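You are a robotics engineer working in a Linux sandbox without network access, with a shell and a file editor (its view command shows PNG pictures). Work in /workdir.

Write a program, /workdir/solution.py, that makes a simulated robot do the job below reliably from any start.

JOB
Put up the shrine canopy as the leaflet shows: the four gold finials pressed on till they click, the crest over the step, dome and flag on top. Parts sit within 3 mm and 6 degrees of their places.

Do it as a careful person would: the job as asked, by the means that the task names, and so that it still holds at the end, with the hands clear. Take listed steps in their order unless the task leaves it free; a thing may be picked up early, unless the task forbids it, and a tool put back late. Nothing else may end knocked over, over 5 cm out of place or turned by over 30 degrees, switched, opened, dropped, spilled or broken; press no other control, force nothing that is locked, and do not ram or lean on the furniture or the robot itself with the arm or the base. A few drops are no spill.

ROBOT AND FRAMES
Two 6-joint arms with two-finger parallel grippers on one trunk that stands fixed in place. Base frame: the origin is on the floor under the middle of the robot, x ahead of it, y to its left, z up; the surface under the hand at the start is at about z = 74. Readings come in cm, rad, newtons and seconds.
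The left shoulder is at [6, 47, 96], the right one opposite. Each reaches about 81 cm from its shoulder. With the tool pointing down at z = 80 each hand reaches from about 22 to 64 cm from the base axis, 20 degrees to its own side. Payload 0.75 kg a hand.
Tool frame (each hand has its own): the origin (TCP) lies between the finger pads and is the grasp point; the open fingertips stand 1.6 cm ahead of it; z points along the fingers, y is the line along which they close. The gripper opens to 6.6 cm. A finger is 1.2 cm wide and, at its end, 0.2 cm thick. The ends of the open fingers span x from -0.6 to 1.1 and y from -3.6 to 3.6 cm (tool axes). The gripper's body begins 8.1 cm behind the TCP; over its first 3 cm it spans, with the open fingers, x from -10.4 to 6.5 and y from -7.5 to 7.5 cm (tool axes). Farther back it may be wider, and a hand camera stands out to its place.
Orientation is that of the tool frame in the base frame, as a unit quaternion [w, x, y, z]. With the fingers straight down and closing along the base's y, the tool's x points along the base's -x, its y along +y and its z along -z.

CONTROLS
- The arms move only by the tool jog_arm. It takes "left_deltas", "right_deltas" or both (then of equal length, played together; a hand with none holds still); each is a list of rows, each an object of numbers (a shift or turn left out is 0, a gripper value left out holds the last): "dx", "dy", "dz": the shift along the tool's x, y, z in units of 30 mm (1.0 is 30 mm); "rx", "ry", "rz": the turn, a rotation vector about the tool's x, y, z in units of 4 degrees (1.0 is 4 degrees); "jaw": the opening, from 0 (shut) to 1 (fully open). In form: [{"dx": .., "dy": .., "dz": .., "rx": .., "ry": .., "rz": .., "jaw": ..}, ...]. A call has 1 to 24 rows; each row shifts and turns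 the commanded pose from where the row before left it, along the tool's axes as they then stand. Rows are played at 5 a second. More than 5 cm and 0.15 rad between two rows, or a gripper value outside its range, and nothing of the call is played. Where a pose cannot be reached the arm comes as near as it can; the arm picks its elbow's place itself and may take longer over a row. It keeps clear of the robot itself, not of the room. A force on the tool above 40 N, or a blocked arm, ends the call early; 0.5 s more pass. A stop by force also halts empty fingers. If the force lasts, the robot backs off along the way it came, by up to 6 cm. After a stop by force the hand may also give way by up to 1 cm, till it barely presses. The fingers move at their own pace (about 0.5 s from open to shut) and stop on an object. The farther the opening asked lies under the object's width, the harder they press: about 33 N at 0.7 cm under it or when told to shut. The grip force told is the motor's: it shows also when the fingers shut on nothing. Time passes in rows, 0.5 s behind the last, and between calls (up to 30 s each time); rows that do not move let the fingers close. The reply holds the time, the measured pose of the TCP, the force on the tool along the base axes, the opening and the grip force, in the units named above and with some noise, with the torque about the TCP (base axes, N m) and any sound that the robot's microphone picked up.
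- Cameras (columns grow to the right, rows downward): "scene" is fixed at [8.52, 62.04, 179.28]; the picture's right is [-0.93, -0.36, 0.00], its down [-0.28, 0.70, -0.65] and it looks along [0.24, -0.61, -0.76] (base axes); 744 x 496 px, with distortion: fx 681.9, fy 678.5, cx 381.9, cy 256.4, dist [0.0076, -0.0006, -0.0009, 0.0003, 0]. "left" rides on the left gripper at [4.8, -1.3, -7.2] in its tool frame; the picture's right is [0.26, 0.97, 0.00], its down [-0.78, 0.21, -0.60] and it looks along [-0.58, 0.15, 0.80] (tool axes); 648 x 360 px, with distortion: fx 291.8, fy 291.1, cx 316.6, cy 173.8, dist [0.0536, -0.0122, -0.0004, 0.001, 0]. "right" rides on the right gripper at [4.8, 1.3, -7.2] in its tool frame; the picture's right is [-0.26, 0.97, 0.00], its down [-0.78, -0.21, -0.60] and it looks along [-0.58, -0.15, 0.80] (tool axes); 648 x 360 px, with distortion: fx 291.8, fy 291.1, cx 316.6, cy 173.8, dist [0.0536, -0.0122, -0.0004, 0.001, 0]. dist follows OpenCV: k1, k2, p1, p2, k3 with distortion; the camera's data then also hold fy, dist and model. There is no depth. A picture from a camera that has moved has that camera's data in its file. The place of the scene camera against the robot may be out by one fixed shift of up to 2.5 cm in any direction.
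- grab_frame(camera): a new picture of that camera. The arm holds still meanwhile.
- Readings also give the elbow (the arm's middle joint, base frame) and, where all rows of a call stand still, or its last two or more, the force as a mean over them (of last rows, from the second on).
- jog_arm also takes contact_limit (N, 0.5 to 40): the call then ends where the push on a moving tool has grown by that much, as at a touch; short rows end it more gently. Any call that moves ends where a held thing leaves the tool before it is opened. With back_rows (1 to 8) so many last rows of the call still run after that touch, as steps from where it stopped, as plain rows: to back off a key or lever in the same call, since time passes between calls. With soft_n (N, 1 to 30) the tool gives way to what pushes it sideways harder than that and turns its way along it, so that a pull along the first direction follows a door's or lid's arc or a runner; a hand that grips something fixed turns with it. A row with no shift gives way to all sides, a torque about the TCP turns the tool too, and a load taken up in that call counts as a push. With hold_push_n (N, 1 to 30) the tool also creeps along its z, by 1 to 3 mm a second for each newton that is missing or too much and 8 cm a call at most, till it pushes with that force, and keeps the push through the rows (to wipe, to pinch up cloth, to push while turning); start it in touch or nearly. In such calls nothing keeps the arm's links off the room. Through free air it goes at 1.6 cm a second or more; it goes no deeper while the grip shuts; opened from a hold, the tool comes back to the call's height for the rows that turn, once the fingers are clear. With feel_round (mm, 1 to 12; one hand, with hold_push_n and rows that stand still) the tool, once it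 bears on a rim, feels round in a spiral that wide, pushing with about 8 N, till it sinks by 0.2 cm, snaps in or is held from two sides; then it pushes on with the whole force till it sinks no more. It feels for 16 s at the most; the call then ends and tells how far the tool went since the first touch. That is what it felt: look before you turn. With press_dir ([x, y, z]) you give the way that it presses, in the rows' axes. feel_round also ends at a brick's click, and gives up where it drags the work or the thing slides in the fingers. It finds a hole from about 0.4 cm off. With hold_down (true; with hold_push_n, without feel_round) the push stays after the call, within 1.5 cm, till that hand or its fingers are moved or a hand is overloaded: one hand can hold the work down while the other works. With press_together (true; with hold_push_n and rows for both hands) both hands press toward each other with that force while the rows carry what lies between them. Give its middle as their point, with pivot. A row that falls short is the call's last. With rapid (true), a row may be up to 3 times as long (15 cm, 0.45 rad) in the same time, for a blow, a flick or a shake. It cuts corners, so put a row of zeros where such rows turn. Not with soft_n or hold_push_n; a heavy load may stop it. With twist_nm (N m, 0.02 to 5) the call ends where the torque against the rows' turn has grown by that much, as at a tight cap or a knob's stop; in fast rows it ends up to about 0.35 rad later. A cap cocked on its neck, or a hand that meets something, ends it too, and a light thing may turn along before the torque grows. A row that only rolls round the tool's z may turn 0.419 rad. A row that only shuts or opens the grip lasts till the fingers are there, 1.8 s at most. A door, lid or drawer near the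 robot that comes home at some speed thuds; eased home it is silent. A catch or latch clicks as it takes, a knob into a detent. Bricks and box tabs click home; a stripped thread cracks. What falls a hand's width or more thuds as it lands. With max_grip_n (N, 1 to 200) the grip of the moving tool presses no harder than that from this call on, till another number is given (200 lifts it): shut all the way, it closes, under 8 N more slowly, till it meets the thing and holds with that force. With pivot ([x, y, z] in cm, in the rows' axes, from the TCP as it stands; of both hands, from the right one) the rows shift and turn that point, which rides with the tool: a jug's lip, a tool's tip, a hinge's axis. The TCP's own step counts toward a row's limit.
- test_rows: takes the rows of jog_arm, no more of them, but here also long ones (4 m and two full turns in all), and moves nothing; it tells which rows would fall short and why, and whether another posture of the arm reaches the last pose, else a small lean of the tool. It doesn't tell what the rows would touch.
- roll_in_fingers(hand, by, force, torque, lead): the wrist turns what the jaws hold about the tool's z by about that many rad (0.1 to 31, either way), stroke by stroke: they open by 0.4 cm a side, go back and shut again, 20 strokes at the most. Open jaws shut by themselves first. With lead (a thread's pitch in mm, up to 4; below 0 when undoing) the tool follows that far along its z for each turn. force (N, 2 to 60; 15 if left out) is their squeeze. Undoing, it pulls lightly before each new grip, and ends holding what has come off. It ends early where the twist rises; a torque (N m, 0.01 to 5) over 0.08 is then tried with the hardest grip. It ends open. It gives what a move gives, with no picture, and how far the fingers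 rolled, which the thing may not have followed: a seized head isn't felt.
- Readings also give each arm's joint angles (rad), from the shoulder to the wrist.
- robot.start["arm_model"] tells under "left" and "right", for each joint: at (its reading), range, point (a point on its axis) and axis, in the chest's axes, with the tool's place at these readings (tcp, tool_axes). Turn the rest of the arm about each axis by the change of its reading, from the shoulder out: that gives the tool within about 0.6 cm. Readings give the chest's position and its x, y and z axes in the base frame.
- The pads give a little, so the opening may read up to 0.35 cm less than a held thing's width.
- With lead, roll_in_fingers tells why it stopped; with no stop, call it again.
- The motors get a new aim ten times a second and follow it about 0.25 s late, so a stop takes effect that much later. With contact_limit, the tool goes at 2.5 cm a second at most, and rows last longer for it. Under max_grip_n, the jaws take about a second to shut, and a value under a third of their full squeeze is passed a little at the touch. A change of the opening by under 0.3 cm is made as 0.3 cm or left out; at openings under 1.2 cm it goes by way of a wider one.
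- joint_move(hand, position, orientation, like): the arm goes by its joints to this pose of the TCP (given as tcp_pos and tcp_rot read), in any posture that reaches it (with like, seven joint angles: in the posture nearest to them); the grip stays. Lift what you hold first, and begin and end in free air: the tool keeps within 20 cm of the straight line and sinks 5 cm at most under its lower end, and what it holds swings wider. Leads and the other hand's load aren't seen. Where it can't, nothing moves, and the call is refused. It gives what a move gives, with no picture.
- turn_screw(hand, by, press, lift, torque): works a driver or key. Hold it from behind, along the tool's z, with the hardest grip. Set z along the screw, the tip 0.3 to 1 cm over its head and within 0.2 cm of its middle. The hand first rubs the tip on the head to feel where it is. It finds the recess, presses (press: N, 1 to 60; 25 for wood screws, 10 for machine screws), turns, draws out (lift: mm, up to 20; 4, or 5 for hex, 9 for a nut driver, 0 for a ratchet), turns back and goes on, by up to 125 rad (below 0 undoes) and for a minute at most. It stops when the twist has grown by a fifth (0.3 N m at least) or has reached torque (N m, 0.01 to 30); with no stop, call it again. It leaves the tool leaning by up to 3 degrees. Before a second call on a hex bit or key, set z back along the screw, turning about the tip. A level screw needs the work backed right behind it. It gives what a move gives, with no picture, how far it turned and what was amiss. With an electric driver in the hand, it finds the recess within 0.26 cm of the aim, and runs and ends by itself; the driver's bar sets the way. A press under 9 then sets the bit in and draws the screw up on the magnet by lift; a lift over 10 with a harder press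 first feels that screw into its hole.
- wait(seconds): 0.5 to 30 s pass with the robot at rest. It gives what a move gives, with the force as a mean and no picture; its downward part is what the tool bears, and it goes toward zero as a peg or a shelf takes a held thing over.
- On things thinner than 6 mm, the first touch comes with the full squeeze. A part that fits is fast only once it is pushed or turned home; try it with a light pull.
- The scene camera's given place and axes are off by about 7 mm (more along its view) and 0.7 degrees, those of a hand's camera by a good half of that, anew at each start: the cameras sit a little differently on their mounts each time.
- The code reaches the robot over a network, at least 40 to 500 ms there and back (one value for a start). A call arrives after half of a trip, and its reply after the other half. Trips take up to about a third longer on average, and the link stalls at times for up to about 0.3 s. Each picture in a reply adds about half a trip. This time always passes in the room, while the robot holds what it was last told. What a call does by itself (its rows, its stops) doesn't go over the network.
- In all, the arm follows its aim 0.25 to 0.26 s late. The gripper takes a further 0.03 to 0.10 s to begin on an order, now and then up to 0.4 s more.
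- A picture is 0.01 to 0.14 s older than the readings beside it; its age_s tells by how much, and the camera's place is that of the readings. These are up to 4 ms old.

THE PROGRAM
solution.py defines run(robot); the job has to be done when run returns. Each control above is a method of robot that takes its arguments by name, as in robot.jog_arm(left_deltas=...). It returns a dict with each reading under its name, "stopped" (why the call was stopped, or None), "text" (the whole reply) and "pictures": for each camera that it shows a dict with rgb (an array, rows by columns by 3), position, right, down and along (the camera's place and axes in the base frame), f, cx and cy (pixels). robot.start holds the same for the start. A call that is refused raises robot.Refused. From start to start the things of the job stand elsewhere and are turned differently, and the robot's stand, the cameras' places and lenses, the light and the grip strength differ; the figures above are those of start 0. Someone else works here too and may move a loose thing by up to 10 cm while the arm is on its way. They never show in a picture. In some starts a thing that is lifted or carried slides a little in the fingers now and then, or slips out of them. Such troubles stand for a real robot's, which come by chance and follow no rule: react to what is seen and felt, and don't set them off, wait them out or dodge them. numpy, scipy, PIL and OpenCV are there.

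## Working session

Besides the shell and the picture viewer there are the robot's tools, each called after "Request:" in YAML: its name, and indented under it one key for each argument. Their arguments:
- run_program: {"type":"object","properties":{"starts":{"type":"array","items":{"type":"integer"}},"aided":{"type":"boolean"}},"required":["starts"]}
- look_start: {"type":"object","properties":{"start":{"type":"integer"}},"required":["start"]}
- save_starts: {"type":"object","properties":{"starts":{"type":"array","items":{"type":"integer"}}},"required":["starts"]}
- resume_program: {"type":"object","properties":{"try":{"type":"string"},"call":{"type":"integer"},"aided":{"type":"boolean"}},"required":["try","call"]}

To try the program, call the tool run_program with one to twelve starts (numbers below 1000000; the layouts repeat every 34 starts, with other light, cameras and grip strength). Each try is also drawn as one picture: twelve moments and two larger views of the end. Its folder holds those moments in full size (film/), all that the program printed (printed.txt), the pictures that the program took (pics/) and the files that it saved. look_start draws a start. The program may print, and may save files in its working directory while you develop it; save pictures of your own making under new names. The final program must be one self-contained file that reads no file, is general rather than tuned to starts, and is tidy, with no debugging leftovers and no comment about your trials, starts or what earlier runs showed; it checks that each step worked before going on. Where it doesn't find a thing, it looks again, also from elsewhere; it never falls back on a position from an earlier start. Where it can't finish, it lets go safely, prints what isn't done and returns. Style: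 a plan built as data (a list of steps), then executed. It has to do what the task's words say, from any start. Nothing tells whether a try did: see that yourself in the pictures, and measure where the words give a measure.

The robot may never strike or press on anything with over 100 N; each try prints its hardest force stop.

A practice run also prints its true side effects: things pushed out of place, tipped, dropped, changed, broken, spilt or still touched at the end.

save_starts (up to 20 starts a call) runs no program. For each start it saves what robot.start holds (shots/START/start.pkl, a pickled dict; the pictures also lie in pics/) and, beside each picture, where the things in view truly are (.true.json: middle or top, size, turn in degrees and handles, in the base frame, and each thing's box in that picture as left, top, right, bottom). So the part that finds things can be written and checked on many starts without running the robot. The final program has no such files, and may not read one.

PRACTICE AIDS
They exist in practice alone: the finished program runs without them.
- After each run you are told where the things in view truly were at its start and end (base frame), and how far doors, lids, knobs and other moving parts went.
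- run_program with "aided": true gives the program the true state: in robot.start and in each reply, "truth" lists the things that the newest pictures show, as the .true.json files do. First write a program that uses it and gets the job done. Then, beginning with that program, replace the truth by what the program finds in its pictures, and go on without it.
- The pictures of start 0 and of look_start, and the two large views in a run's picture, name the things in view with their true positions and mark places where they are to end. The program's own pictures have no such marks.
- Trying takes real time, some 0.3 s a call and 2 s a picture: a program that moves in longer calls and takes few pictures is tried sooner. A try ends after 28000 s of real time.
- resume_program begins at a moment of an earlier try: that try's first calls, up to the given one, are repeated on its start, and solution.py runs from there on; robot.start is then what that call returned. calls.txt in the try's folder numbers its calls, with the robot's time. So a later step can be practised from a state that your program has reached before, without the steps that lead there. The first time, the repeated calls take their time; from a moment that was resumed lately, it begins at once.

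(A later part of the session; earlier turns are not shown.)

```bash
cd /workdir && cat src/00_head.py src/10_maths.py src/20_shapes.py
```

```text
"""Put up the shrine canopy with two arms and their hand cameras.

The program keeps a model of the table: every part as a few convex pieces, and a
Kalman filter over their poses and the errors of both arms, fed by the edges in each
picture. Grasps, hand-overs and paths are planned in that model. The job itself is the
list PLAN at the end of the file. Lengths are in cm, angles in rad unless noted.
"""
from collections import Counter
from contextlib import suppress
from dataclasses import dataclass
from functools import cache
from itertools import product

import cv2
import numpy as np
from numpy.linalg import inv, norm
from scipy.sparse.csgraph import dijkstra
from scipy.spatial.transform import Rotation

cv2.setNumThreads(1)
RNG = np.random.default_rng(0)
DEG = np.pi / 180
TABLE = 74.0
HANDS = ("left", "right")
OTHER = {"left": "right", "right": "left"}


class Trouble(Exception):
    """A step did not go as planned; it may be tried again."""


class NoWay(Trouble):
    """No grasp or path was found."""


class Astray(Trouble):
    """A thing is not where the model has it."""

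    def __init__(self, thing):
        super().__init__(f"the {thing.name} is not where it was")
        self.thing = thing


# ---------------------------------------------------------------- poses and kinematics

def turn(axis, angle):
    """Pose(s) turned about a coordinate axis (0, 1, 2 for x, y, z)."""
    angle = np.asarray(angle, float)
    i, j = (axis + 1) % 3, (axis + 2) % 3
    pose = np.tile(np.eye(4), angle.shape + (1, 1))
    pose[..., i, i] = pose[..., j, j] = np.cos(angle)
    pose[..., j, i] = np.sin(angle)
    pose[..., i, j] = -np.sin(angle)
    return pose


def shift(x, y=None, z=None):
    """Pose(s) shifted by a vector, or by three coordinates."""
    vector = np.asarray(x, float) if y is None else np.stack(np.broadcast_arrays(x, y, z), -1)
    pose = np.tile(np.eye(4), vector.shape[:-1] + (1, 1))
    pose[..., :3, 3] = vector
    return pose


def from_twist(twist):
    pose = shift(twist[:3])
    pose[:3, :3] = Rotation.from_rotvec(twist[3:]).as_matrix()
    return pose


def to_twist(pose):
    return np.r_[pose[:3, 3], Rotation.from_matrix(pose[:3, :3]).as_rotvec()]


def apply(pose, points):
    """Points (n, 3) moved by a pose, or by each of a stack of poses."""
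    return np.asarray(points) @ pose[..., :3, :3].swapaxes(-1, -2) + pose[..., None, :3, 3]


def adjoint(pose):
    """Maps a twist in the pose's own frame to the same twist in the outer frame."""
    rot, out = pose[:3, :3], np.zeros((6, 6))
    out[:3, :3] = out[3:, 3:] = rot
    out[:3, 3:] = np.cross(pose[:3, 3], rot.T).T
    return out


def unit(vector):
    return vector / (norm(vector, axis=-1, keepdims=True) + 1e-12)


def wrap(angle):
    return (angle + np.pi) % (2 * np.pi) - np.pi


def heading(vector):
    return np.arctan2(vector[..., 1], vector[..., 0])


def lean_of(pose):
    return np.arccos(np.clip(pose[..., 2, 2], -1, 1))


def between(start, goal, share):
    """The pose a share of the way from one to another."""
    return start @ from_twist(share * to_twist(inv(start) @ goal))


def apart_by(start, goal):
    """How far the rim of a board moves between two poses."""
    twist = to_twist(inv(start) @ goal)
    return norm(twist[:2]) + 10 * abs(twist[5])


SHOULDER = {"left": np.array([6.0, 47.0, 96.0]), "right": np.array([6.0, -47.0, 96.0])}
MIRROR = {"left": np.array([-1, 1, 1, -1, 1, -1]), "right": np.ones(6)}
JOINT_AXES = (2, 1, 1, 2, 1, 2)
UPPER_ARM, FOREARM, HAND_LENGTH = np.array([5.955, 0.0, 30.0]), 30.0, 19.974
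JOINT_LOW = np.array([-3.05, -1.81, 0.2, -3.05, -1.83, -3.05])
JOINT_HIGH = np.array([3.05, 1.22, 3.1, 3.05, 2.19, 3.05])


def links(hand, joints):
    """Frames of the six joints, and last that of the tool, for joint angles (..., 6)."""
    joints = np.asarray(joints) * MIRROR[hand]
    steps = (SHOULDER[hand], (0, 0, 0), UPPER_ARM, (0, 0, FOREARM), (0, 0, 0), (0, 0, 0))
    frames, frame = [], np.eye(4)
    for k, (step, axis) in enumerate(zip(steps, JOINT_AXES)):
        frame = frame @ shift(step) @ turn(axis, joints[..., k])
        frames.append(frame)
    return frames + [frame @ shift(0, 0, HAND_LENGTH)]


def forward(hand, joints):
    return links(hand, joints)[-1]


def jacobian(hand, joints):
    """Twist of the tool, in its own frame, for each joint's turn."""
    frames = links(hand, joints)
    back = inv(frames[-1])
    columns = [adjoint(back @ frame)[:, 3 + axis] for frame, axis in zip(frames, JOINT_AXES)]
    return np.array(columns).T * MIRROR[hand]


def inverse(hand, tool, flip=False):
    """Joint angles (elbow up) for tool poses, and the reach that is left to the wrist."""
    wrist = tool[..., :3, 3] - HAND_LENGTH * tool[..., :3, 2] - SHOULDER[hand]
    upper, crook = norm(UPPER_ARM), np.arctan2(UPPER_ARM[0], UPPER_ARM[2])
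    span = norm(wrist, axis=-1)
    bend = np.arccos(np.clip((span ** 2 - upper ** 2 - FOREARM ** 2) / (2 * upper * FOREARM), -1, 1))
    waist = heading(wrist)
    pitch = (np.arctan2(norm(wrist[..., :2], axis=-1), wrist[..., 2]) - crook
             - np.arctan2(FOREARM * np.sin(bend), upper + FOREARM * np.cos(bend)))
    rest = turn(1, -pitch - bend - crook) @ turn(2, -waist) @ tool
    roll, nod = heading(rest[..., :3, 2]), lean_of(rest)
    spin = np.arctan2(rest[..., 2, 1], -rest[..., 2, 0])
    half = np.where(flip, np.pi, 0.0)
    joints = [waist, pitch, bend + crook, wrap(roll + half), np.where(flip, -nod, nod), wrap(spin + half)]
    return np.stack(joints, -1) * MIRROR[hand], upper + FOREARM - span


# ---------------------------------------------------------------- shapes of the things

ANY, RED, ORANGE, YELLOW, GOLD, GREEN, BLUE, WOOD, WHITE, DARK, ROBOT, SHINY, GLARE = range(13)
SIDES = 20


@dataclass
class Piece:
    """A convex piece between two polygons.

    Its kind tells which edges show: all ("flat"), rims and outline ("round"), only the
    upper polygon ("print", which has no bulk) or none ("blank").
    """
    lower: np.ndarray
    upper: np.ndarray
    colour: int
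    kind: str = "flat"

    def hull(self):
        """The two polygons, with a cone widened to a cylinder."""
        if self.kind != "round":
            return self.lower, self.upper
        radius = max(self.lower[0, 0], self.upper[0, 0])
        return ring(radius, self.lower[0, 2]), ring(radius, self.upper[0, 2])


def ring(radius, z, x=0.0, y=0.0):
    angle = np.arange(SIDES) * 2 * np.pi / SIDES
    return np.c_[x + 1.005 * radius * np.cos(angle), y + 1.005 * radius * np.sin(angle), np.full(SIDES, z)]


def square(x0, x1, y0, y1, z):
    return np.array([(x0, y0, z), (x1, y0, z), (x1, y1, z), (x0, y1, z)], float)


def box(x0, x1, y0, y1, z0, z1, colour, kind="flat"):
    return [Piece(square(x0, x1, y0, y1, z0), square(x0, x1, y0, y1, z1), colour, kind)]


def lathe(start, *steps):
    """Turned body from a start (radius, z) and steps (radius, z, colour)."""
    points = [start] + [step[:2] for step in steps]
    return [Piece(ring(*a), ring(*b), step[2], "round")
            for a, b, step in zip(points, points[1:], steps) if b[1] > a[1]]


def plate(outline, colour, half=0.3, kind="flat"):
    """Upright plate with a convex outline of (x, z) points."""
    faces = [np.array([(x, y, z) for x, z in outline], float) for y in (half, -half)]
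    return [Piece(*faces, colour, kind)]


def mirrored(half):
    return list(half) + [(-x, z) for x, z in reversed(half) if x]


def spot(x, y, z, radius, colour=DARK):
    return [Piece(ring(radius, z, x, y), ring(radius, z + 0.004, x, y), colour, "print")]


def slot(x, y, z, length, width):
    return box(x - length / 2, x + length / 2, y - width / 2, y + width / 2, z, z + 0.004, DARK, "print")


def moved(pieces, pose):
    return [Piece(apply(pose, p.lower), apply(pose, p.upper), p.colour, p.kind) for p in pieces]


def planes_of(a, b):
    """Outward normals and offsets of the sides, then of the two ends, padded to one length."""
    caps = [np.cross(c, np.roll(c, -1, 0)).sum(0) for c in (a, b)]
    normals = unit(np.vstack([np.cross(np.roll(a + b, -1, 0) - a - b, b - a), caps]))
    anchors = np.vstack([a, a[0], b[0]])
    normals *= np.sign(((anchors - (a + b).mean(0) / 2) * normals).sum(1))[:, None]
    return np.c_[normals, (normals * anchors).sum(1)][np.minimum(np.arange(SIDES + 2), len(a) + 1)]


def ball_round(points):
    middle = (points.min(0) + points.max(0)) / 2
    return np.r_[middle, norm(points - middle, axis=1).max()]


class Shape:
    """Pieces made ready for ray casts, distance tests and edge tracking."""

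    def __init__(self, pieces):
        self.pieces = pieces
        self.corners = np.vstack([np.vstack([p.lower, p.upper]) for p in pieces])
        self.colours = np.array([p.colour for p in pieces])
        self.solid = np.array([p.kind != "print" for p in pieces])
        self.planes = np.array([planes_of(p.lower, p.upper) for p in pieces])
        self.hulls = np.array([planes_of(*p.hull()) for p in pieces])
        self.balls = np.array([ball_round(np.vstack(p.hull())) for p in pieces])
        self.middle, self.radius = ball_round(self.corners)[:3], ball_round(self.corners)[3]
        marks, spacing = [np.zeros((0, 9))], min(0.4, self.radius / 14)
        for k, piece in enumerate(pieces):
            a, b, n = piece.lower, piece.upper, len(piece.lower)
            along_a, along_b = np.roll(a, -1, 0) - a, np.roll(b, -1, 0) - b
            edges = [(b[i], along_b[i], i, n + 1, 0) for i in range(n) if piece.kind != "blank"]
            if piece.kind in ("flat", "round"):
                edges += [(a[i], along_a[i], i, n, 0) for i in range(n)]
                edges += [(a[i], b[i] - a[i], i, (i - 1) % n, piece.kind == "round") for i in range(n)]
            for start, along, one, two, smooth in edges:
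                count = int(np.clip(norm(along) / spacing, 1, 30))
                points = start + np.outer((np.arange(count) + 0.5) / count, along)
                rest = [*unit(along), k * (SIDES + 2) + one, k * (SIDES + 2) + two, smooth]
                marks.append(np.c_[points, np.tile(rest, (count, 1))])
        marks = np.vstack(marks)
        self.points, self.tangents = marks[:, :3], marks[:, 3:6]
        self.faces, self.smooth = marks[:, 6:8].astype(int), marks[:, 8] > 0


# Parts have their origin where they seat, x to the right, y to the back and z up.
CORNERS = [(-7.4, 5.9), (7.4, 5.9), (-7.4, -5.9), (7.4, -5.9)]
TRAY_TOP, PLINTH_TOP, PILLAR_TOP, ROOF_TOP, HUB_TOP, DOME_TOP = 2.0, 2.8, 12.2, 1.0, 3.4, 5.0
UPRIGHT = turn(0, 90 * DEG)
DOME_HOLE = (-8, -9.5)
SUN = [Piece(ring(3.9, 0.3), ring(3.9, 0.304), ANY, "blank")] + spot(0, 0, 0.305, 0.48, RED)

SHAPES = {name: Shape(pieces) for name, pieces in {
    "plinth": box(-9.5, 9.5, -8, 8, 0, PLINTH_TOP - 0.01, ANY)
    + box(-9.5, 9.5, -8, 8, PLINTH_TOP - 0.01, PLINTH_TOP, RED)
    + box(-3.5, 3.5, -9.8, -8, 0, 1.4, YELLOW)
    + [p for x, y in CORNERS for p in spot(x, y, PLINTH_TOP, 0.64)]
    + slot(0, 5.9, PLINTH_TOP, 10.08, 0.68)
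    + slot(-7.4, 0, PLINTH_TOP, 0.68, 6.48) + slot(7.4, 0, PLINTH_TOP, 0.68, 6.48)
    + [Piece(ring(3.2, PLINTH_TOP), ring(3.2, PLINTH_TOP + 0.004), ANY, "blank")],
    "roof": box(-9.5, 9.5, -8, 8, 0, ROOF_TOP - 0.01, ANY)
    + box(-9.5, 9.5, -8, 8, ROOF_TOP - 0.01, ROOF_TOP, RED)
    + lathe((3.4, ROOF_TOP), (3.4, 1.13, GREEN), (2.6, 1.52, GREEN), (2.6, HUB_TOP, YELLOW))
    + [p for x, y in CORNERS for p in spot(x, y, ROOF_TOP, 0.44)]
    + slot(0, -6.8, ROOF_TOP, 4.08, 0.68) + spot(0, 0, HUB_TOP, 0.84),
    "screen": plate(mirrored([(6, 0)] + [(6 * np.cos(a), 8.2 + 2.6 * np.sin(a))
                                         for a in np.arange(5) * 18 * DEG] + [(0, 10.8)]), BLUE)
    + plate(mirrored([(5, -1.4), (5, 0)]), BLUE)
    + [p for tilt in (90, -90) for p in moved(SUN, shift(0, 0, 5.4) @ turn(0, tilt * DEG))],
    "railing": plate(mirrored([(4.4, 2.66), (4.4, 3.8)]), WHITE) + plate(mirrored([(4.4, 0), (4.4, 0.74)]), WHITE)
    + plate(mirrored([(3.2, -1.4), (3.2, 0)]), WHITE) + plate(mirrored([(4.15, 0.74), (4.15, 2.66)]), ANY, 0.25, "blank"),
    "crest": plate(mirrored([(4.2, 0), (4.2, 1.0), (3.2, 2.0), (2.2, 2.1)]), YELLOW)
    + plate(mirrored([(2.2, 2.1), (1.3, 3.3), (0, 4.2)]), YELLOW) + plate(mirrored([(2, -1), (2, 0)]), YELLOW),
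    "pillar": lathe((0.45, -1.4), (0.6, -1.25, GREEN), (0.6, 0, GREEN), (1.1, 0, GREEN), (1.1, 1.15, GREEN),
                    (0.8, 1.5, YELLOW), (1.04, 1.8, YELLOW), (1.08, 2.25, RED), (0.78, 3.45, RED),
                    (0.97, 3.68, YELLOW), (0.83, 3.98, YELLOW), (0.83, 9.78, GREEN), (0.99, 10.05, YELLOW),
                    (0.76, 10.4, YELLOW), (0.95, 11.0, RED), (1.1, 11.4, GREEN), (1.1, PILLAR_TOP, GREEN),
                    (0.4, PILLAR_TOP, YELLOW), (0.4, 14.0, YELLOW), (0.2, 14.2, YELLOW)),
    "finial": lathe((0.93, 0), (0.93, 0.24, GOLD), (0.78, 0.5, GOLD), (0.98, 0.8, GOLD), (1.04, 1.8, GOLD),
                    (0.48, 2.29, YELLOW), (0.67, 2.59, GOLD), (0.08, 3.42, YELLOW)),
    "dome": lathe((0.65, -1.2), (0.8, -1.05, YELLOW), (0.8, 0, YELLOW), (2.25, 0, YELLOW), (2.25, 0.28, YELLOW),
                  (2.64, 0.9, WHITE), (2.78, 1.7, WHITE), (2.57, 2.6, WHITE), (1.99, 3.4, WHITE), (1.19, 4.0, WHITE),
                  (0.75, 4.4, YELLOW), (0.9, 4.75, YELLOW), (0.8, DOME_TOP, YELLOW)) + spot(0, 0, DOME_TOP, 0.29),
    "flag": lathe((0.15, -1.4), (0.25, -1.3, YELLOW), (0.25, 0, YELLOW), (0.61, 0, ORANGE), (0.61, 1.3, ORANGE),
                  (0.22, 1.6, ORANGE), (0.22, 5.39, YELLOW))
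    + plate([(0.2, 2.58), (3.3, 2.6), (1.75, 3.67), (0.2, 3.75)], ORANGE, 0.04)
    + plate([(0.2, 3.75), (1.75, 3.67), (2.95, 3.97), (0.2, 5.23)], ORANGE, 0.04),
    "parts tray": box(-12, 12, -14, 14, 0, TRAY_TOP, WOOD),
    "roof tray": box(-12, 12, -14, 14, 0, TRAY_TOP, WOOD)
    + spot(*DOME_HOLE, TRAY_TOP, 0.84) + spot(-2, -9.5, TRAY_TOP, 0.29),
}.items()}

TURNED, PLATES = ("pillar", "finial", "dome"), ("screen", "railing", "crest")

# The things that stand loose on the table, and where the other parts come in the two trays.
KIT = {
    "parts tray": [("screen", 0, 11)] + [("railing", x, -3.5) for x in (-6, 6)]
    + [(name, x, y) for name, y in (("pillar", 4), ("finial", -10.5)) for x in (-8.4, -2.8, 2.8, 8.4)],
    "roof tray": [("roof", 0, 5), ("crest", 6.6, -9.5)],
    "plinth": [], "dome": [], "flag": [],
}
BOARDS = ("parts tray", "roof tray", "plinth")
SCREEN_SLOT = shift(*KIT["parts tray"][0][1:], TRAY_TOP)

# Room to keep clear of: the leaning leaflet, the finished shrine, and the table before it is known.
BACKDROP = Shape(moved(box(0, 10, -90, 90, 0, 34, ANY, "blank"), turn(1, 28 * DEG)))
SHRINE = Shape(box(-9.5, 9.5, -9.8, 8, 0, 20, ANY, "blank"))
UNKNOWN = Shape(box(20, 80, -80, 60, TABLE, TABLE + 17, ANY, "blank"))

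# The gripper in the tool frame; the finger is the one at +y, with the jaws shut.
FINGER = ([Piece(square(-0.6, 0.65, 0, 0.25, 1.6), square(-3.1, 2.3, 0.1, 2.65, -4.5), ROBOT, "blank")]
          + box(-3.1, 2.5, 0.1, 2.65, -7.5, -4.5, ROBOT, "blank"))
FINGERS = [Shape(FINGER), Shape(moved(FINGER, np.diag([1.0, -1.0, 1.0, 1.0])))]
PALM = Shape([p for sides in ((-3.3, 1.8, -7.5, 7.5, -10, -7.5), (-10.4, -3.3, -2.3, 2.3, -14, -9.3),
                              (-3.8, 3.4, -3.2, 3.2, -23, -10), (1.8, 6.5, -2.6, 2.6, -9.3, -6.8))
              for p in box(*sides, ROBOT, "blank")])
ARM = Shape(box(-2.6, 2.6, -2.6, 2.6, -FOREARM, 0, ROBOT, "blank"))


def arm_shapes(frames, gap):
    """Fingers, palm and forearm, placed by the frames of an arm's joints and tool."""
    tool = frames[-1]
    return [(FINGERS[0], tool @ shift(0, gap / 2, 0)), (FINGERS[1], tool @ shift(0, -gap / 2, 0)), (PALM, tool),
            (ARM, frames[3])]
```

```bash
cd /workdir && cat src/30_vision.py src/45_finding.py
```

```text
# ---------------------------------------------------------------- pictures

def colour_table():
    """For each RGB value (32 levels a channel), how well it fits each colour class."""
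    levels = (np.indices((32, 32, 32)).reshape(3, -1).T * 8 + 4).astype(np.float32) / 255
    hue, sat, val = cv2.cvtColor(levels[None], cv2.COLOR_RGB2HSV)[0].T

    def above(value, edge, soft):
        return np.clip((value - edge) / soft + 0.5, 0, 1)

    def hues(low, high, soft=6):
        off = np.abs((hue - (low + high) / 2 + 180) % 360 - 180)
        return above(-off, (low - high) / 2, soft)

    table = np.ones((GLARE + 1, len(hue)), np.float32)
    table[RED] = hues(-22, 13) * above(sat, 0.16, 0.1) * above(val, 0.33, 0.15)
    table[ORANGE] = hues(12, 43) * (0.6 * above(sat, 0.17, 0.1) + 0.4 * above(sat, 0.62, 0.12)) * above(val, 0.4, 0.15)
    table[ORANGE] = np.maximum(table[ORANGE], 0.6 * hues(12, 66) * above(sat, 0.08, 0.06) * above(val, 0.93, 0.06))
    table[YELLOW] = hues(33, 68) * above(sat, 0.3, 0.15) * above(val, 0.25, 0.1)
    table[SHINY] = np.maximum(table[YELLOW], hues(22, 68) * above(sat, 0.06, 0.05) * above(val, 0.95, 0.05))
    table[GOLD] = hues(-5, 68) * above(sat, 0.4, 0.2) * above(val, 0.1, 0.08) * (0.6 + 0.4 * hues(8, 68))
    table[GREEN] = hues(80, 170, 15) * above(sat, 0.14, 0.1) * above(val, 0.1, 0.06)
    table[BLUE] = hues(200, 305, 15) * above(sat, 0.25, 0.15) * above(val, 0.14, 0.08)
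    table[WOOD] = hues(13, 38) * above(sat, 0.2, 0.1) * above(-sat, -0.66, 0.1) * above(val, 0.2, 0.1)
    table[WHITE] = above(-sat, -0.24, 0.12) * above(val, 0.36, 0.1)
    table[DARK] = above(-val, -0.62, 0.2)
    table[ROBOT] = above(-val, -0.33, 0.1) * above(-sat * val, -0.09, 0.05)
    table[GLARE] = above(val, 0.86, 0.1) * above(-sat, -0.45, 0.2)
    return table


COLOUR_TABLE = colour_table()


def colour_code(rgb):
    level = np.minimum(rgb, 255).astype(np.int32) >> 3
    return level[..., 0] << 10 | level[..., 1] << 5 | level[..., 2]


class Lens:
    """Projection of a hand camera, and its given place in the tool frame."""

    def __init__(self, picture, tool):
        self.focal = np.array([picture["f"], picture.get("fy", picture["f"])])
        self.centre = np.array([picture["cx"], picture["cy"]])
        self.dist = np.array(picture.get("dist", np.zeros(5)), float)
        self.size = np.array(picture["rgb"].shape[1::-1])
        self.mount = inv(tool) @ camera_pose(picture)

    def project(self, points):
        flat = np.clip(points[..., :2] / np.maximum(points[..., 2:], 1e-3), -1.6, 1.6)
        x, y = flat[..., 0], flat[..., 1]
        r2, (k1, k2, p1, p2) = x * x + y * y, self.dist[:4]
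        gain = 1 + k1 * r2 + k2 * r2 * r2 + 2 * p1 * y + 2 * p2 * x
        return np.stack([x * gain + p2 * r2, y * gain + p1 * r2], -1) * self.focal + self.centre

    def rays(self, pixels):
        """Directions, scaled to a depth of 1."""
        rays = np.c_[(pixels - self.centre) / self.focal, np.ones(len(pixels))]
        for _ in range(4):
            rays[:, :2] += (pixels - self.project(rays)) / self.focal
        return rays

    def inside(self, pixels, border=4):
        return ((pixels > border) & (pixels < self.size - 1 - border)).all(-1)


def camera_pose(picture):
    left, _, right = np.linalg.svd(np.array([picture["right"], picture["down"], picture["along"]], float).T)
    pose = shift(picture["position"])
    pose[:3, :3] = left @ right
    return pose


class View:
    """A picture, with its colour cast taken out by the grey that it shows."""

    def __init__(self, hand, lens, rgb):
        self.hand, self.lens = hand, lens
        some = rgb[::4, ::4].reshape(-1, 3).astype(np.float32)
        top, low = some.max(1), some.min(1)
        grey = some[(top - low < 0.24 * top) & (low > 80) & (top < 235)]
        gain = np.ones(3, np.float32)
        if len(grey) > 300:
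            gain = np.median(grey.mean(1, keepdims=True) / grey, axis=0)
        image = rgb.astype(np.float32)
        self.image = image * (gain + np.maximum(0, 1 - gain) * np.clip((image - 225) / 30, 0, 1))
        half = cv2.resize(self.image, None, fx=0.5, fy=0.5, interpolation=cv2.INTER_AREA)
        self.colours = COLOUR_TABLE.T[colour_code(half)]
        self.colours[..., WHITE] *= half.max(2) / 255
        self.colours[..., DARK] = 1 - half.max(2) / 255
        self.colours[..., ROBOT] = 0
        self.blurred = cache(lambda blur: cv2.GaussianBlur(self.colours, (0, 0), blur / 2))

    def sample(self, pixels):
        return cv2.remap(self.image, pixels.astype(np.float32), None, cv2.INTER_LINEAR,
                         borderMode=cv2.BORDER_REPLICATE)

    def search(self, pixels, normals, sides, moves, count):
        """Seek the draw of unit normals, each moving the edge points, that suits their colours best."""
        _, sizes, ways = np.linalg.svd(moves.reshape(2 * len(moves), -1), full_matrices=False)
        sizes, ways = sizes[:8] / np.sqrt(len(moves)) + 1e-6, ways[:8]
        moves, best, reach = moves @ ways.T, np.zeros(len(ways)), sizes[0]
        while True:
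            blur = 7.0 if reach > 16 else 3.5 if reach > 5 else 1.8
            draws = best + np.vstack([0 * best, RNG.normal(size=(count, len(best))) * np.minimum(1, reach / sizes)])
            places, score = pixels + np.tensordot(draws, moves, (1, 2)), 0
            for sign in (-1, 1):
                cells = np.clip(places + sign * blur * normals, 0, self.lens.size - 1).astype(np.int32) // 2
                at = (cells[..., 1] * self.colours.shape[1] + cells[..., 0]) * len(COLOUR_TABLE)
                score += sign * (self.blurred(blur).take(at + sides[:, 1]) - self.blurred(blur).take(at + sides[:, 0])).mean(1)
            pick = (score - 0.003 * (draws ** 2).sum(1)).argmax()
            best, reach = draws[pick], reach / 2
            if reach < 1.5:
                return best @ ways, score[pick]

    def find_edges(self, pixels, normals, sides, reach):
        """Offsets along the normals to edges between the expected colours; NaN if none."""
        steps = np.arange(-2 * int(reach.max() + 4), 2 * int(reach.max() + 4) + 1) / 2
        line = pixels[:, None] + steps[:, None] * normals[:, None]
        along = normals[:, None, ::-1] * (0.8, -0.8)
        profile = (self.sample(line - along) + self.sample(line) + self.sample(line + along)) / 3
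        codes, offsets = colour_code(profile), steps[4:-4]
        contrast = norm(profile[:, 6:-2] - profile[:, 2:-6], axis=2)
        fit = np.ones(contrast.shape, np.float32)
        # Yellow paint shines cream in the light, but so does wood.
        sides = np.where((sides == YELLOW) & (sides[:, ::-1] != WOOD), SHINY, sides)
        for colour, here, there in ((sides[:, :1], codes[:, :-8], codes[:, 8:]),
                                    (sides[:, 1:], codes[:, 8:], codes[:, :-8])):
            fit *= np.maximum(COLOUR_TABLE[np.where(colour == ROBOT, ANY, colour), here],
                              0.35 * COLOUR_TABLE[GLARE, here] * (colour != DARK))
            fit *= 1 - np.isin(colour, (RED, YELLOW, SHINY, GREEN, BLUE)) * 0.8 * COLOUR_TABLE[colour, there]
            fit *= 1 - np.isin(colour, (ANY, WHITE)) * COLOUR_TABLE[ROBOT, here]
        nearness = np.exp(-0.5 * (offsets / reach[:, None]) ** 2) * (np.abs(offsets) <= reach[:, None])
        best, rows = (contrast * fit * nearness).argmax(1), np.arange(len(pixels))
        window = profile[rows[:, None], best[:, None] + np.arange(9)]
        step = window[:, -1] - window[:, 0]
        share = ((window - window[:, :1]) * step[:, None]).sum(2) / ((step * step).sum(1, keepdims=True) + 1e-6)
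        fine = 1.75 - 0.5 * share[:, 1:-1].sum(1)
        good = (contrast[rows, best] > 10) & (fit[rows, best] > 0.15) & (np.abs(fine) < 1.0)
        return np.where(good, offsets[best] + fine, np.nan)


class Scene:
    """Placed shapes, pooled for ray casts from the origin or, as hulls, for distance tests."""

    def __init__(self, placed, hulls=False):
        planes, balls = [], []
        for shape, pose in placed:
            own = shape.hulls if hulls else shape.planes
            normals = own[..., :3] @ pose[:3, :3].T
            planes.append(np.dstack([normals, own[..., 3] + normals @ pose[:3, 3]]))
            balls.append(np.c_[apply(pose, shape.balls[:, :3]), shape.balls[:, 3]])
        self.planes, self.balls = np.vstack(planes).astype(np.float32), np.vstack(balls).astype(np.float32)
        self.colours = np.concatenate([shape.colours for shape, _ in placed])
        self.solid = np.concatenate([shape.solid for shape, _ in placed])
        self.owners = np.concatenate([np.full(len(shape.colours), k) for k, (shape, _) in enumerate(placed)])

    def cast(self, rays):
        """For each ray: its multiple at the first hit, the colour there and whose it is."""
        rays = rays.astype(np.float32)
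        gap = (self.balls[:, :3] ** 2).sum(1) - self.balls[:, 3] ** 2
        ray, piece = np.nonzero(unit(rays) @ self.balls[:, :3].T >= np.where(gap > 0, np.sqrt(np.abs(gap)), -1e3))
        planes = self.planes[piece]
        slope = np.einsum("pfk,pk->pf", planes[..., :3], rays[ray]) + 1e-12
        cross = planes[..., 3] / slope
        enter, leave = np.where(slope < 0, cross, -np.inf).max(1), np.where(slope > 0, cross, np.inf).min(1)
        hits = np.nonzero((enter < leave) & (enter > 0))[0]
        hits = hits[np.argsort(-enter[hits])]
        depth, colour, owner = np.full(len(rays), np.inf), np.zeros(len(rays), int), np.full(len(rays), -1)
        depth[ray[hits]], colour[ray[hits]] = enter[hits], self.colours[piece[hits]]
        owner[ray[hits]] = self.owners[piece[hits]]
        return depth, colour, owner

    def room(self, balls, limit=3.0):
        """Least distance from each set of balls (..., n, 4) to the shapes, up to a limit."""
        flat = balls.reshape(-1, 4).astype(np.float32)
        out = np.full(len(flat), limit, np.float32)
        low, high = flat[:, :3].min(0), flat[:, :3].max(0)
        apart = norm(self.balls[:, :3] - np.clip(self.balls[:, :3], low, high), axis=1)
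        for owner in np.unique(self.owners[self.solid & (apart < self.balls[:, 3] + flat[:, 3].max() + limit)]):
            mine = np.nonzero(self.solid & (self.owners == owner))[0]
            middle = self.balls[mine, :3].mean(0)
            extent = (norm(self.balls[mine, :3] - middle, axis=1) + self.balls[mine, 3]).max()
            near = np.nonzero(norm(flat[:, :3] - middle, axis=1) < extent + flat[:, 3] + limit)[0]
            some = flat[near]
            for k in mine:
                close = np.nonzero(((some[:, :3] - self.balls[k, :3]) ** 2).sum(1)
                                   < (some[:, 3] + self.balls[k, 3] + limit) ** 2)[0]
                beyond = self.planes[k, :, :3] @ some[close, :3].T - self.planes[k, :, 3:]
                out[near[close]] = np.minimum(out[near[close]], beyond.max(0, initial=-np.inf) - some[close, 3])
        return out.reshape(balls.shape[:-1]).min(-1)


@dataclass
class Edges:
    """Edge points that a picture should show, in the frames of their things."""
    owners: np.ndarray
    points: np.ndarray
    tangents: np.ndarray
    sides: np.ndarray

    def drawn(self, lens, placed):
        """Their pixels, their normals there, and how a twist of its thing moves each."""
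        poses = np.array([pose for _, pose in placed])[self.owners]
        rot = poses[:, :3, :3]
        points = np.einsum("nij,nj->ni", rot, self.points) + poses[:, :3, 3]
        normals = edge_normals(lens, points, np.einsum("nij,nj->ni", rot, self.tangents))
        pixels = lens.project(points)
        slope = np.stack([lens.project(points + 0.01 * rot[:, :, k]) - pixels for k in range(3)], 2) / 0.01
        return pixels, normals, np.dstack([slope, np.cross(self.points[:, None], slope)])


def edge_normals(lens, points, tangents):
    along = unit(lens.project(points + 0.01 * tangents) - lens.project(points))
    return along[:, ::-1] * (1, -1)


def visible_edges(lens, placed, tracked):
    """Edges of the first `tracked` shapes, which are placed in the camera's frame."""
    found = []
    for k, (shape, pose) in enumerate(placed[:tracked]):
        planes = shape.planes.reshape(-1, 4)
        front = (planes[:, :3] @ inv(pose)[:3, 3] > planes[:, 3])[shape.faces]
        keep = np.where(shape.smooth, front[:, 0] != front[:, 1], front.any(1))
        points, tangents = shape.points[keep], shape.tangents[keep]
        found.append(np.c_[np.full(len(points), k), points, tangents, apply(pose, points), tangents @ pose[:3, :3].T])
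    found = np.vstack(found)
    found = found[(found[:, 9] > 2) & lens.inside(lens.project(found[:, 7:10]))]
    scene = Scene(placed)
    found = found[(1 - scene.cast(found[:, 7:10])[0]) * found[:, 9] < 0.06]
    cells = (lens.project(found[:, 7:10]) // 3).astype(int) @ (1, 1000)
    found = found[np.unique(cells, return_index=True)[1]]
    normals = edge_normals(lens, found[:, 7:10], found[:, 10:13]) / lens.focal
    rays = (found[:, 7:10] / found[:, 9:10])[:, None] + np.c_[normals, np.zeros(len(found))][:, None] * np.array(
        [-2.4, -0.6, 0.6, 2.4])[:, None]
    depth, colour, owner = (a.reshape(-1, 4) for a in scene.cast(rays.reshape(-1, 3)))
    own = owner == found[:, :1]
    keep = (colour[:, 0] == colour[:, 1]) & (colour[:, 2] == colour[:, 3]) & (own[:, 0] == own[:, 1]) & (own[:, 2] == own[:, 3])
    keep &= (colour[:, 1] != colour[:, 2]) & (own & (colour != ANY)).any(1)
    keep &= ~(~own & (depth < found[:, 9:10] - 1.0)).any(1)
    return Edges(found[keep, 0].astype(int), found[keep, 1:4], found[keep, 4:7], colour[keep, 1:3])


# ---------------------------------------------------------------- finding things

# The colour by which a thing is first spotted, and the tilts (degrees) at which it can rest.
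KEY_COLOUR = {"parts tray": WOOD, "roof tray": WOOD, "plinth": RED, "roof": RED, "screen": BLUE, "railing": WHITE,
              "crest": YELLOW, "pillar": GREEN, "finial": YELLOW, "dome": YELLOW, "flag": ORANGE}
TILTS = {"screen": (90, -90, 0), "railing": (90, 0), "crest": (90, -90, 0), "pillar": (90, 0), "finial": (90, 0),
         "dome": (0, 123), "flag": (96, -96, 0)}


def plate_play(depth):
    """A plate may lean in its slot, hang in it by one corner, or stand beside it."""
    half = shift(0, 0, depth / 2)
    return np.concatenate([inv(half) @ turn(0, np.arange(-12, 13, 3) * DEG) @ half,
                           half @ turn(1, np.array([-12, -6, 6, 12]) * DEG),
                           shift(0, np.linspace(-0.8, 0.8, 5), depth)]), spread(0.08, 0.1, 1.5, 1.5)


# Other poses that a thing can have in its place and that look much alike, and how exact each such guess is.
PLAY = {"flag": (turn(2, np.arange(24, 340, 12) * DEG), spread(0.05, 0.05, 3, 5)),
        "plinth": (turn(2, np.array([180 * DEG])), spread(0.3, 0.02, 0.05, 2)),
        "screen": plate_play(1.4), "railing": plate_play(1.4), "crest": plate_play(1.0)}
IN_GRIP = np.array([shift(x, 0, z) @ turn(1, swing * DEG)
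                    for x, z, swing in product((-1.2, 0, 1.2), (-1.2, 0, 1.2), range(-30, 31, 15))])


def resting_poses(name):
    """Ways to rest on a surface, with the key colour over the origin; and the height of that colour."""
    shape = SHAPES[name]
    for tilt in TILTS.get(name, (0,)):
        pose = turn(0, tilt * DEG)
        middle = apply(pose, shape.balls[shape.colours == KEY_COLOUR[name], :3])
        middle = middle[middle[:, 2] > middle[:, 2].mean() - 0.5].mean(0)
        lowest = apply(pose, shape.corners)[:, 2].min()
        step = 360 if name in TURNED and tilt == 0 else 20
        yield turn(2, np.arange(0, 360, step) * DEG) @ shift(-middle[0], -middle[1], -lowest) @ pose, middle[2] - lowest


def seeds(world, view, thing, height):
    """Places on the table or a board with much of the thing's key colour that nothing else explains."""
    key, camera = KEY_COLOUR[thing.name], world.camera(view.hand)
    fit = np.maximum(view.colours[..., key], view.colours[..., YELLOW] * (key == ORANGE))
    cells = np.argwhere(fit > 0.5)
    cells = cells[RNG.permutation(len(cells))[:6000]]
    rays = view.lens.rays(2.0 * cells[:, ::-1] + 0.5)
    things = [t for t in world.things if not t.lost]
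    depth, colour, owner = Scene(world.in_camera(view.hand, things)).cast(rays)
    rays = rays @ camera[:3, :3].T
    on_board = np.isin(owner, [k for k, t in enumerate(things) if t.name in BOARDS + ("roof",)])
    unexplained = (view.colours[cells[:, 0], cells[:, 1], colour] < 0.5) | (colour == WOOD) & (fit[tuple(cells.T)] > 0.9) & (key != WOOD)
    free = (owner < 0) | on_board & unexplained
    floor = np.where(on_board, camera[2, 3] + np.where(on_board, depth, 0) * rays[:, 2], TABLE)
    depth = (floor + height - camera[2, 3]) / np.minimum(rays[:, 2], -1e-3)
    points = np.c_[camera[:2, 3] + depth[:, None] * rays[:, :2], floor]
    low, high = (15, 80) if world.blind() else world.trays_x() + np.array([-25, 25])
    points = points[free & (depth < 75) & (points[:, 0] > low) & (points[:, 0] < high) & (np.abs(points[:, 1]) < 90)][:700]
    apart = norm(points[:, None] - points, axis=2) / (0.8 * thing.shape.radius)
    left = np.ones(len(points), bool)
    for _ in range(4):
        if left.sum() < 5:
            return
        near = left & (apart[(np.exp(-apart ** 2) @ left * left).argmax()] < 1)
        left &= ~near
        yield np.r_[points[near, :2].mean(0), np.median(points[near, 2])]


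def worth_of(matched, expected):
    return matched - 1.2 * (expected - matched)


def clearly_better(matched, expected):
    return max(15, worth_of(matched, expected) + 0.4 * expected + 5)


def try_poses(world, view, thing, poses, sigma, to_beat):
    """Fit a thing from each of some poses, and keep the best fit that beats a worth; returns what that matched."""
    before, best, family = world.snapshot(), (None, {}), world.family(thing)
    for pose in poses:
        world.put(thing, pose, thing.parent, sigma)
        seen = world.fit(view, world.snapshot(), [t for t in world.things if t not in family])
        worth = worth_of(*world.tally(seen, thing))
        if worth > to_beat:
            best, to_beat = (world.snapshot(), seen), worth
        world.restore(before)
    world.restore(best[0] or before)
    return best[1]


def follow_in_grip(world, view, part, matched, expected):
    """Seek a held part that a picture doesn't bear out in other poses between the fingers; returns what matched."""
    if part.edge_on(view.hand) or expected < 25 or matched > (0.55 if part.name == "flag" else 0.34) * expected:
        return {}
    poses = np.concatenate([IN_GRIP @ part.pose] + [part.pose @ PLAY["flag"][0]] * (part.name == "flag"))
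    return try_poses(world, view, part, poses, part.slide, clearly_better(matched, expected))


def locate(world, view, thing, to_beat=12):
    """Try to find a lost thing, with all that stands on it, in a picture that is already fitted."""
    back = inv(world.camera(view.hand))
    members = [(t.shape, inv(thing.pose) @ world.pose(t)) for t in world.family(thing)]
    others = world.in_camera(view.hand, world.things)
    board, guesses = thing.name in BOARDS, []
    sigma = spread(0.25 * thing.shape.radius, 0.02 if board else 0.4, 0.05 if board else 5, 8)
    for poses, height in resting_poses(thing.name):
        for seed in seeds(world, view, thing, height):
            here = []
            for pose in shift(seed) @ poses:
                placed = [(shape, back @ pose @ own) for shape, own in members]
                edges = visible_edges(view.lens, placed + others, len(placed))
                if len(edges.owners) >= 20:
                    pixels, normals, moves = edges.drawn(view.lens, placed)
                    about = adjoint(inv(pose) @ shift(seed + (0, 0, height))) * sigma
                    moves = moves @ np.array([adjoint(inv(own)) @ about for _, own in members])[edges.owners]
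                    some = slice(None, None, 1 + len(pixels) // 120)
                    draw, score = view.search(pixels[some], normals[some], edges.sides[some], moves[some], 120)
                    here.append((score * len(pixels) ** 0.5, pose @ from_twist(about @ draw)))
            guesses += sorted(here, key=lambda guess: -guess[0])[:4 if board else 2]
    poses = [pose for _, pose in sorted(guesses, key=lambda guess: -guess[0])[:4 if board else 20]]
    return try_poses(world, view, thing, poses, sigma + spread(1.0 * board, 0, 0, 0), max(to_beat, 50 * board))
```

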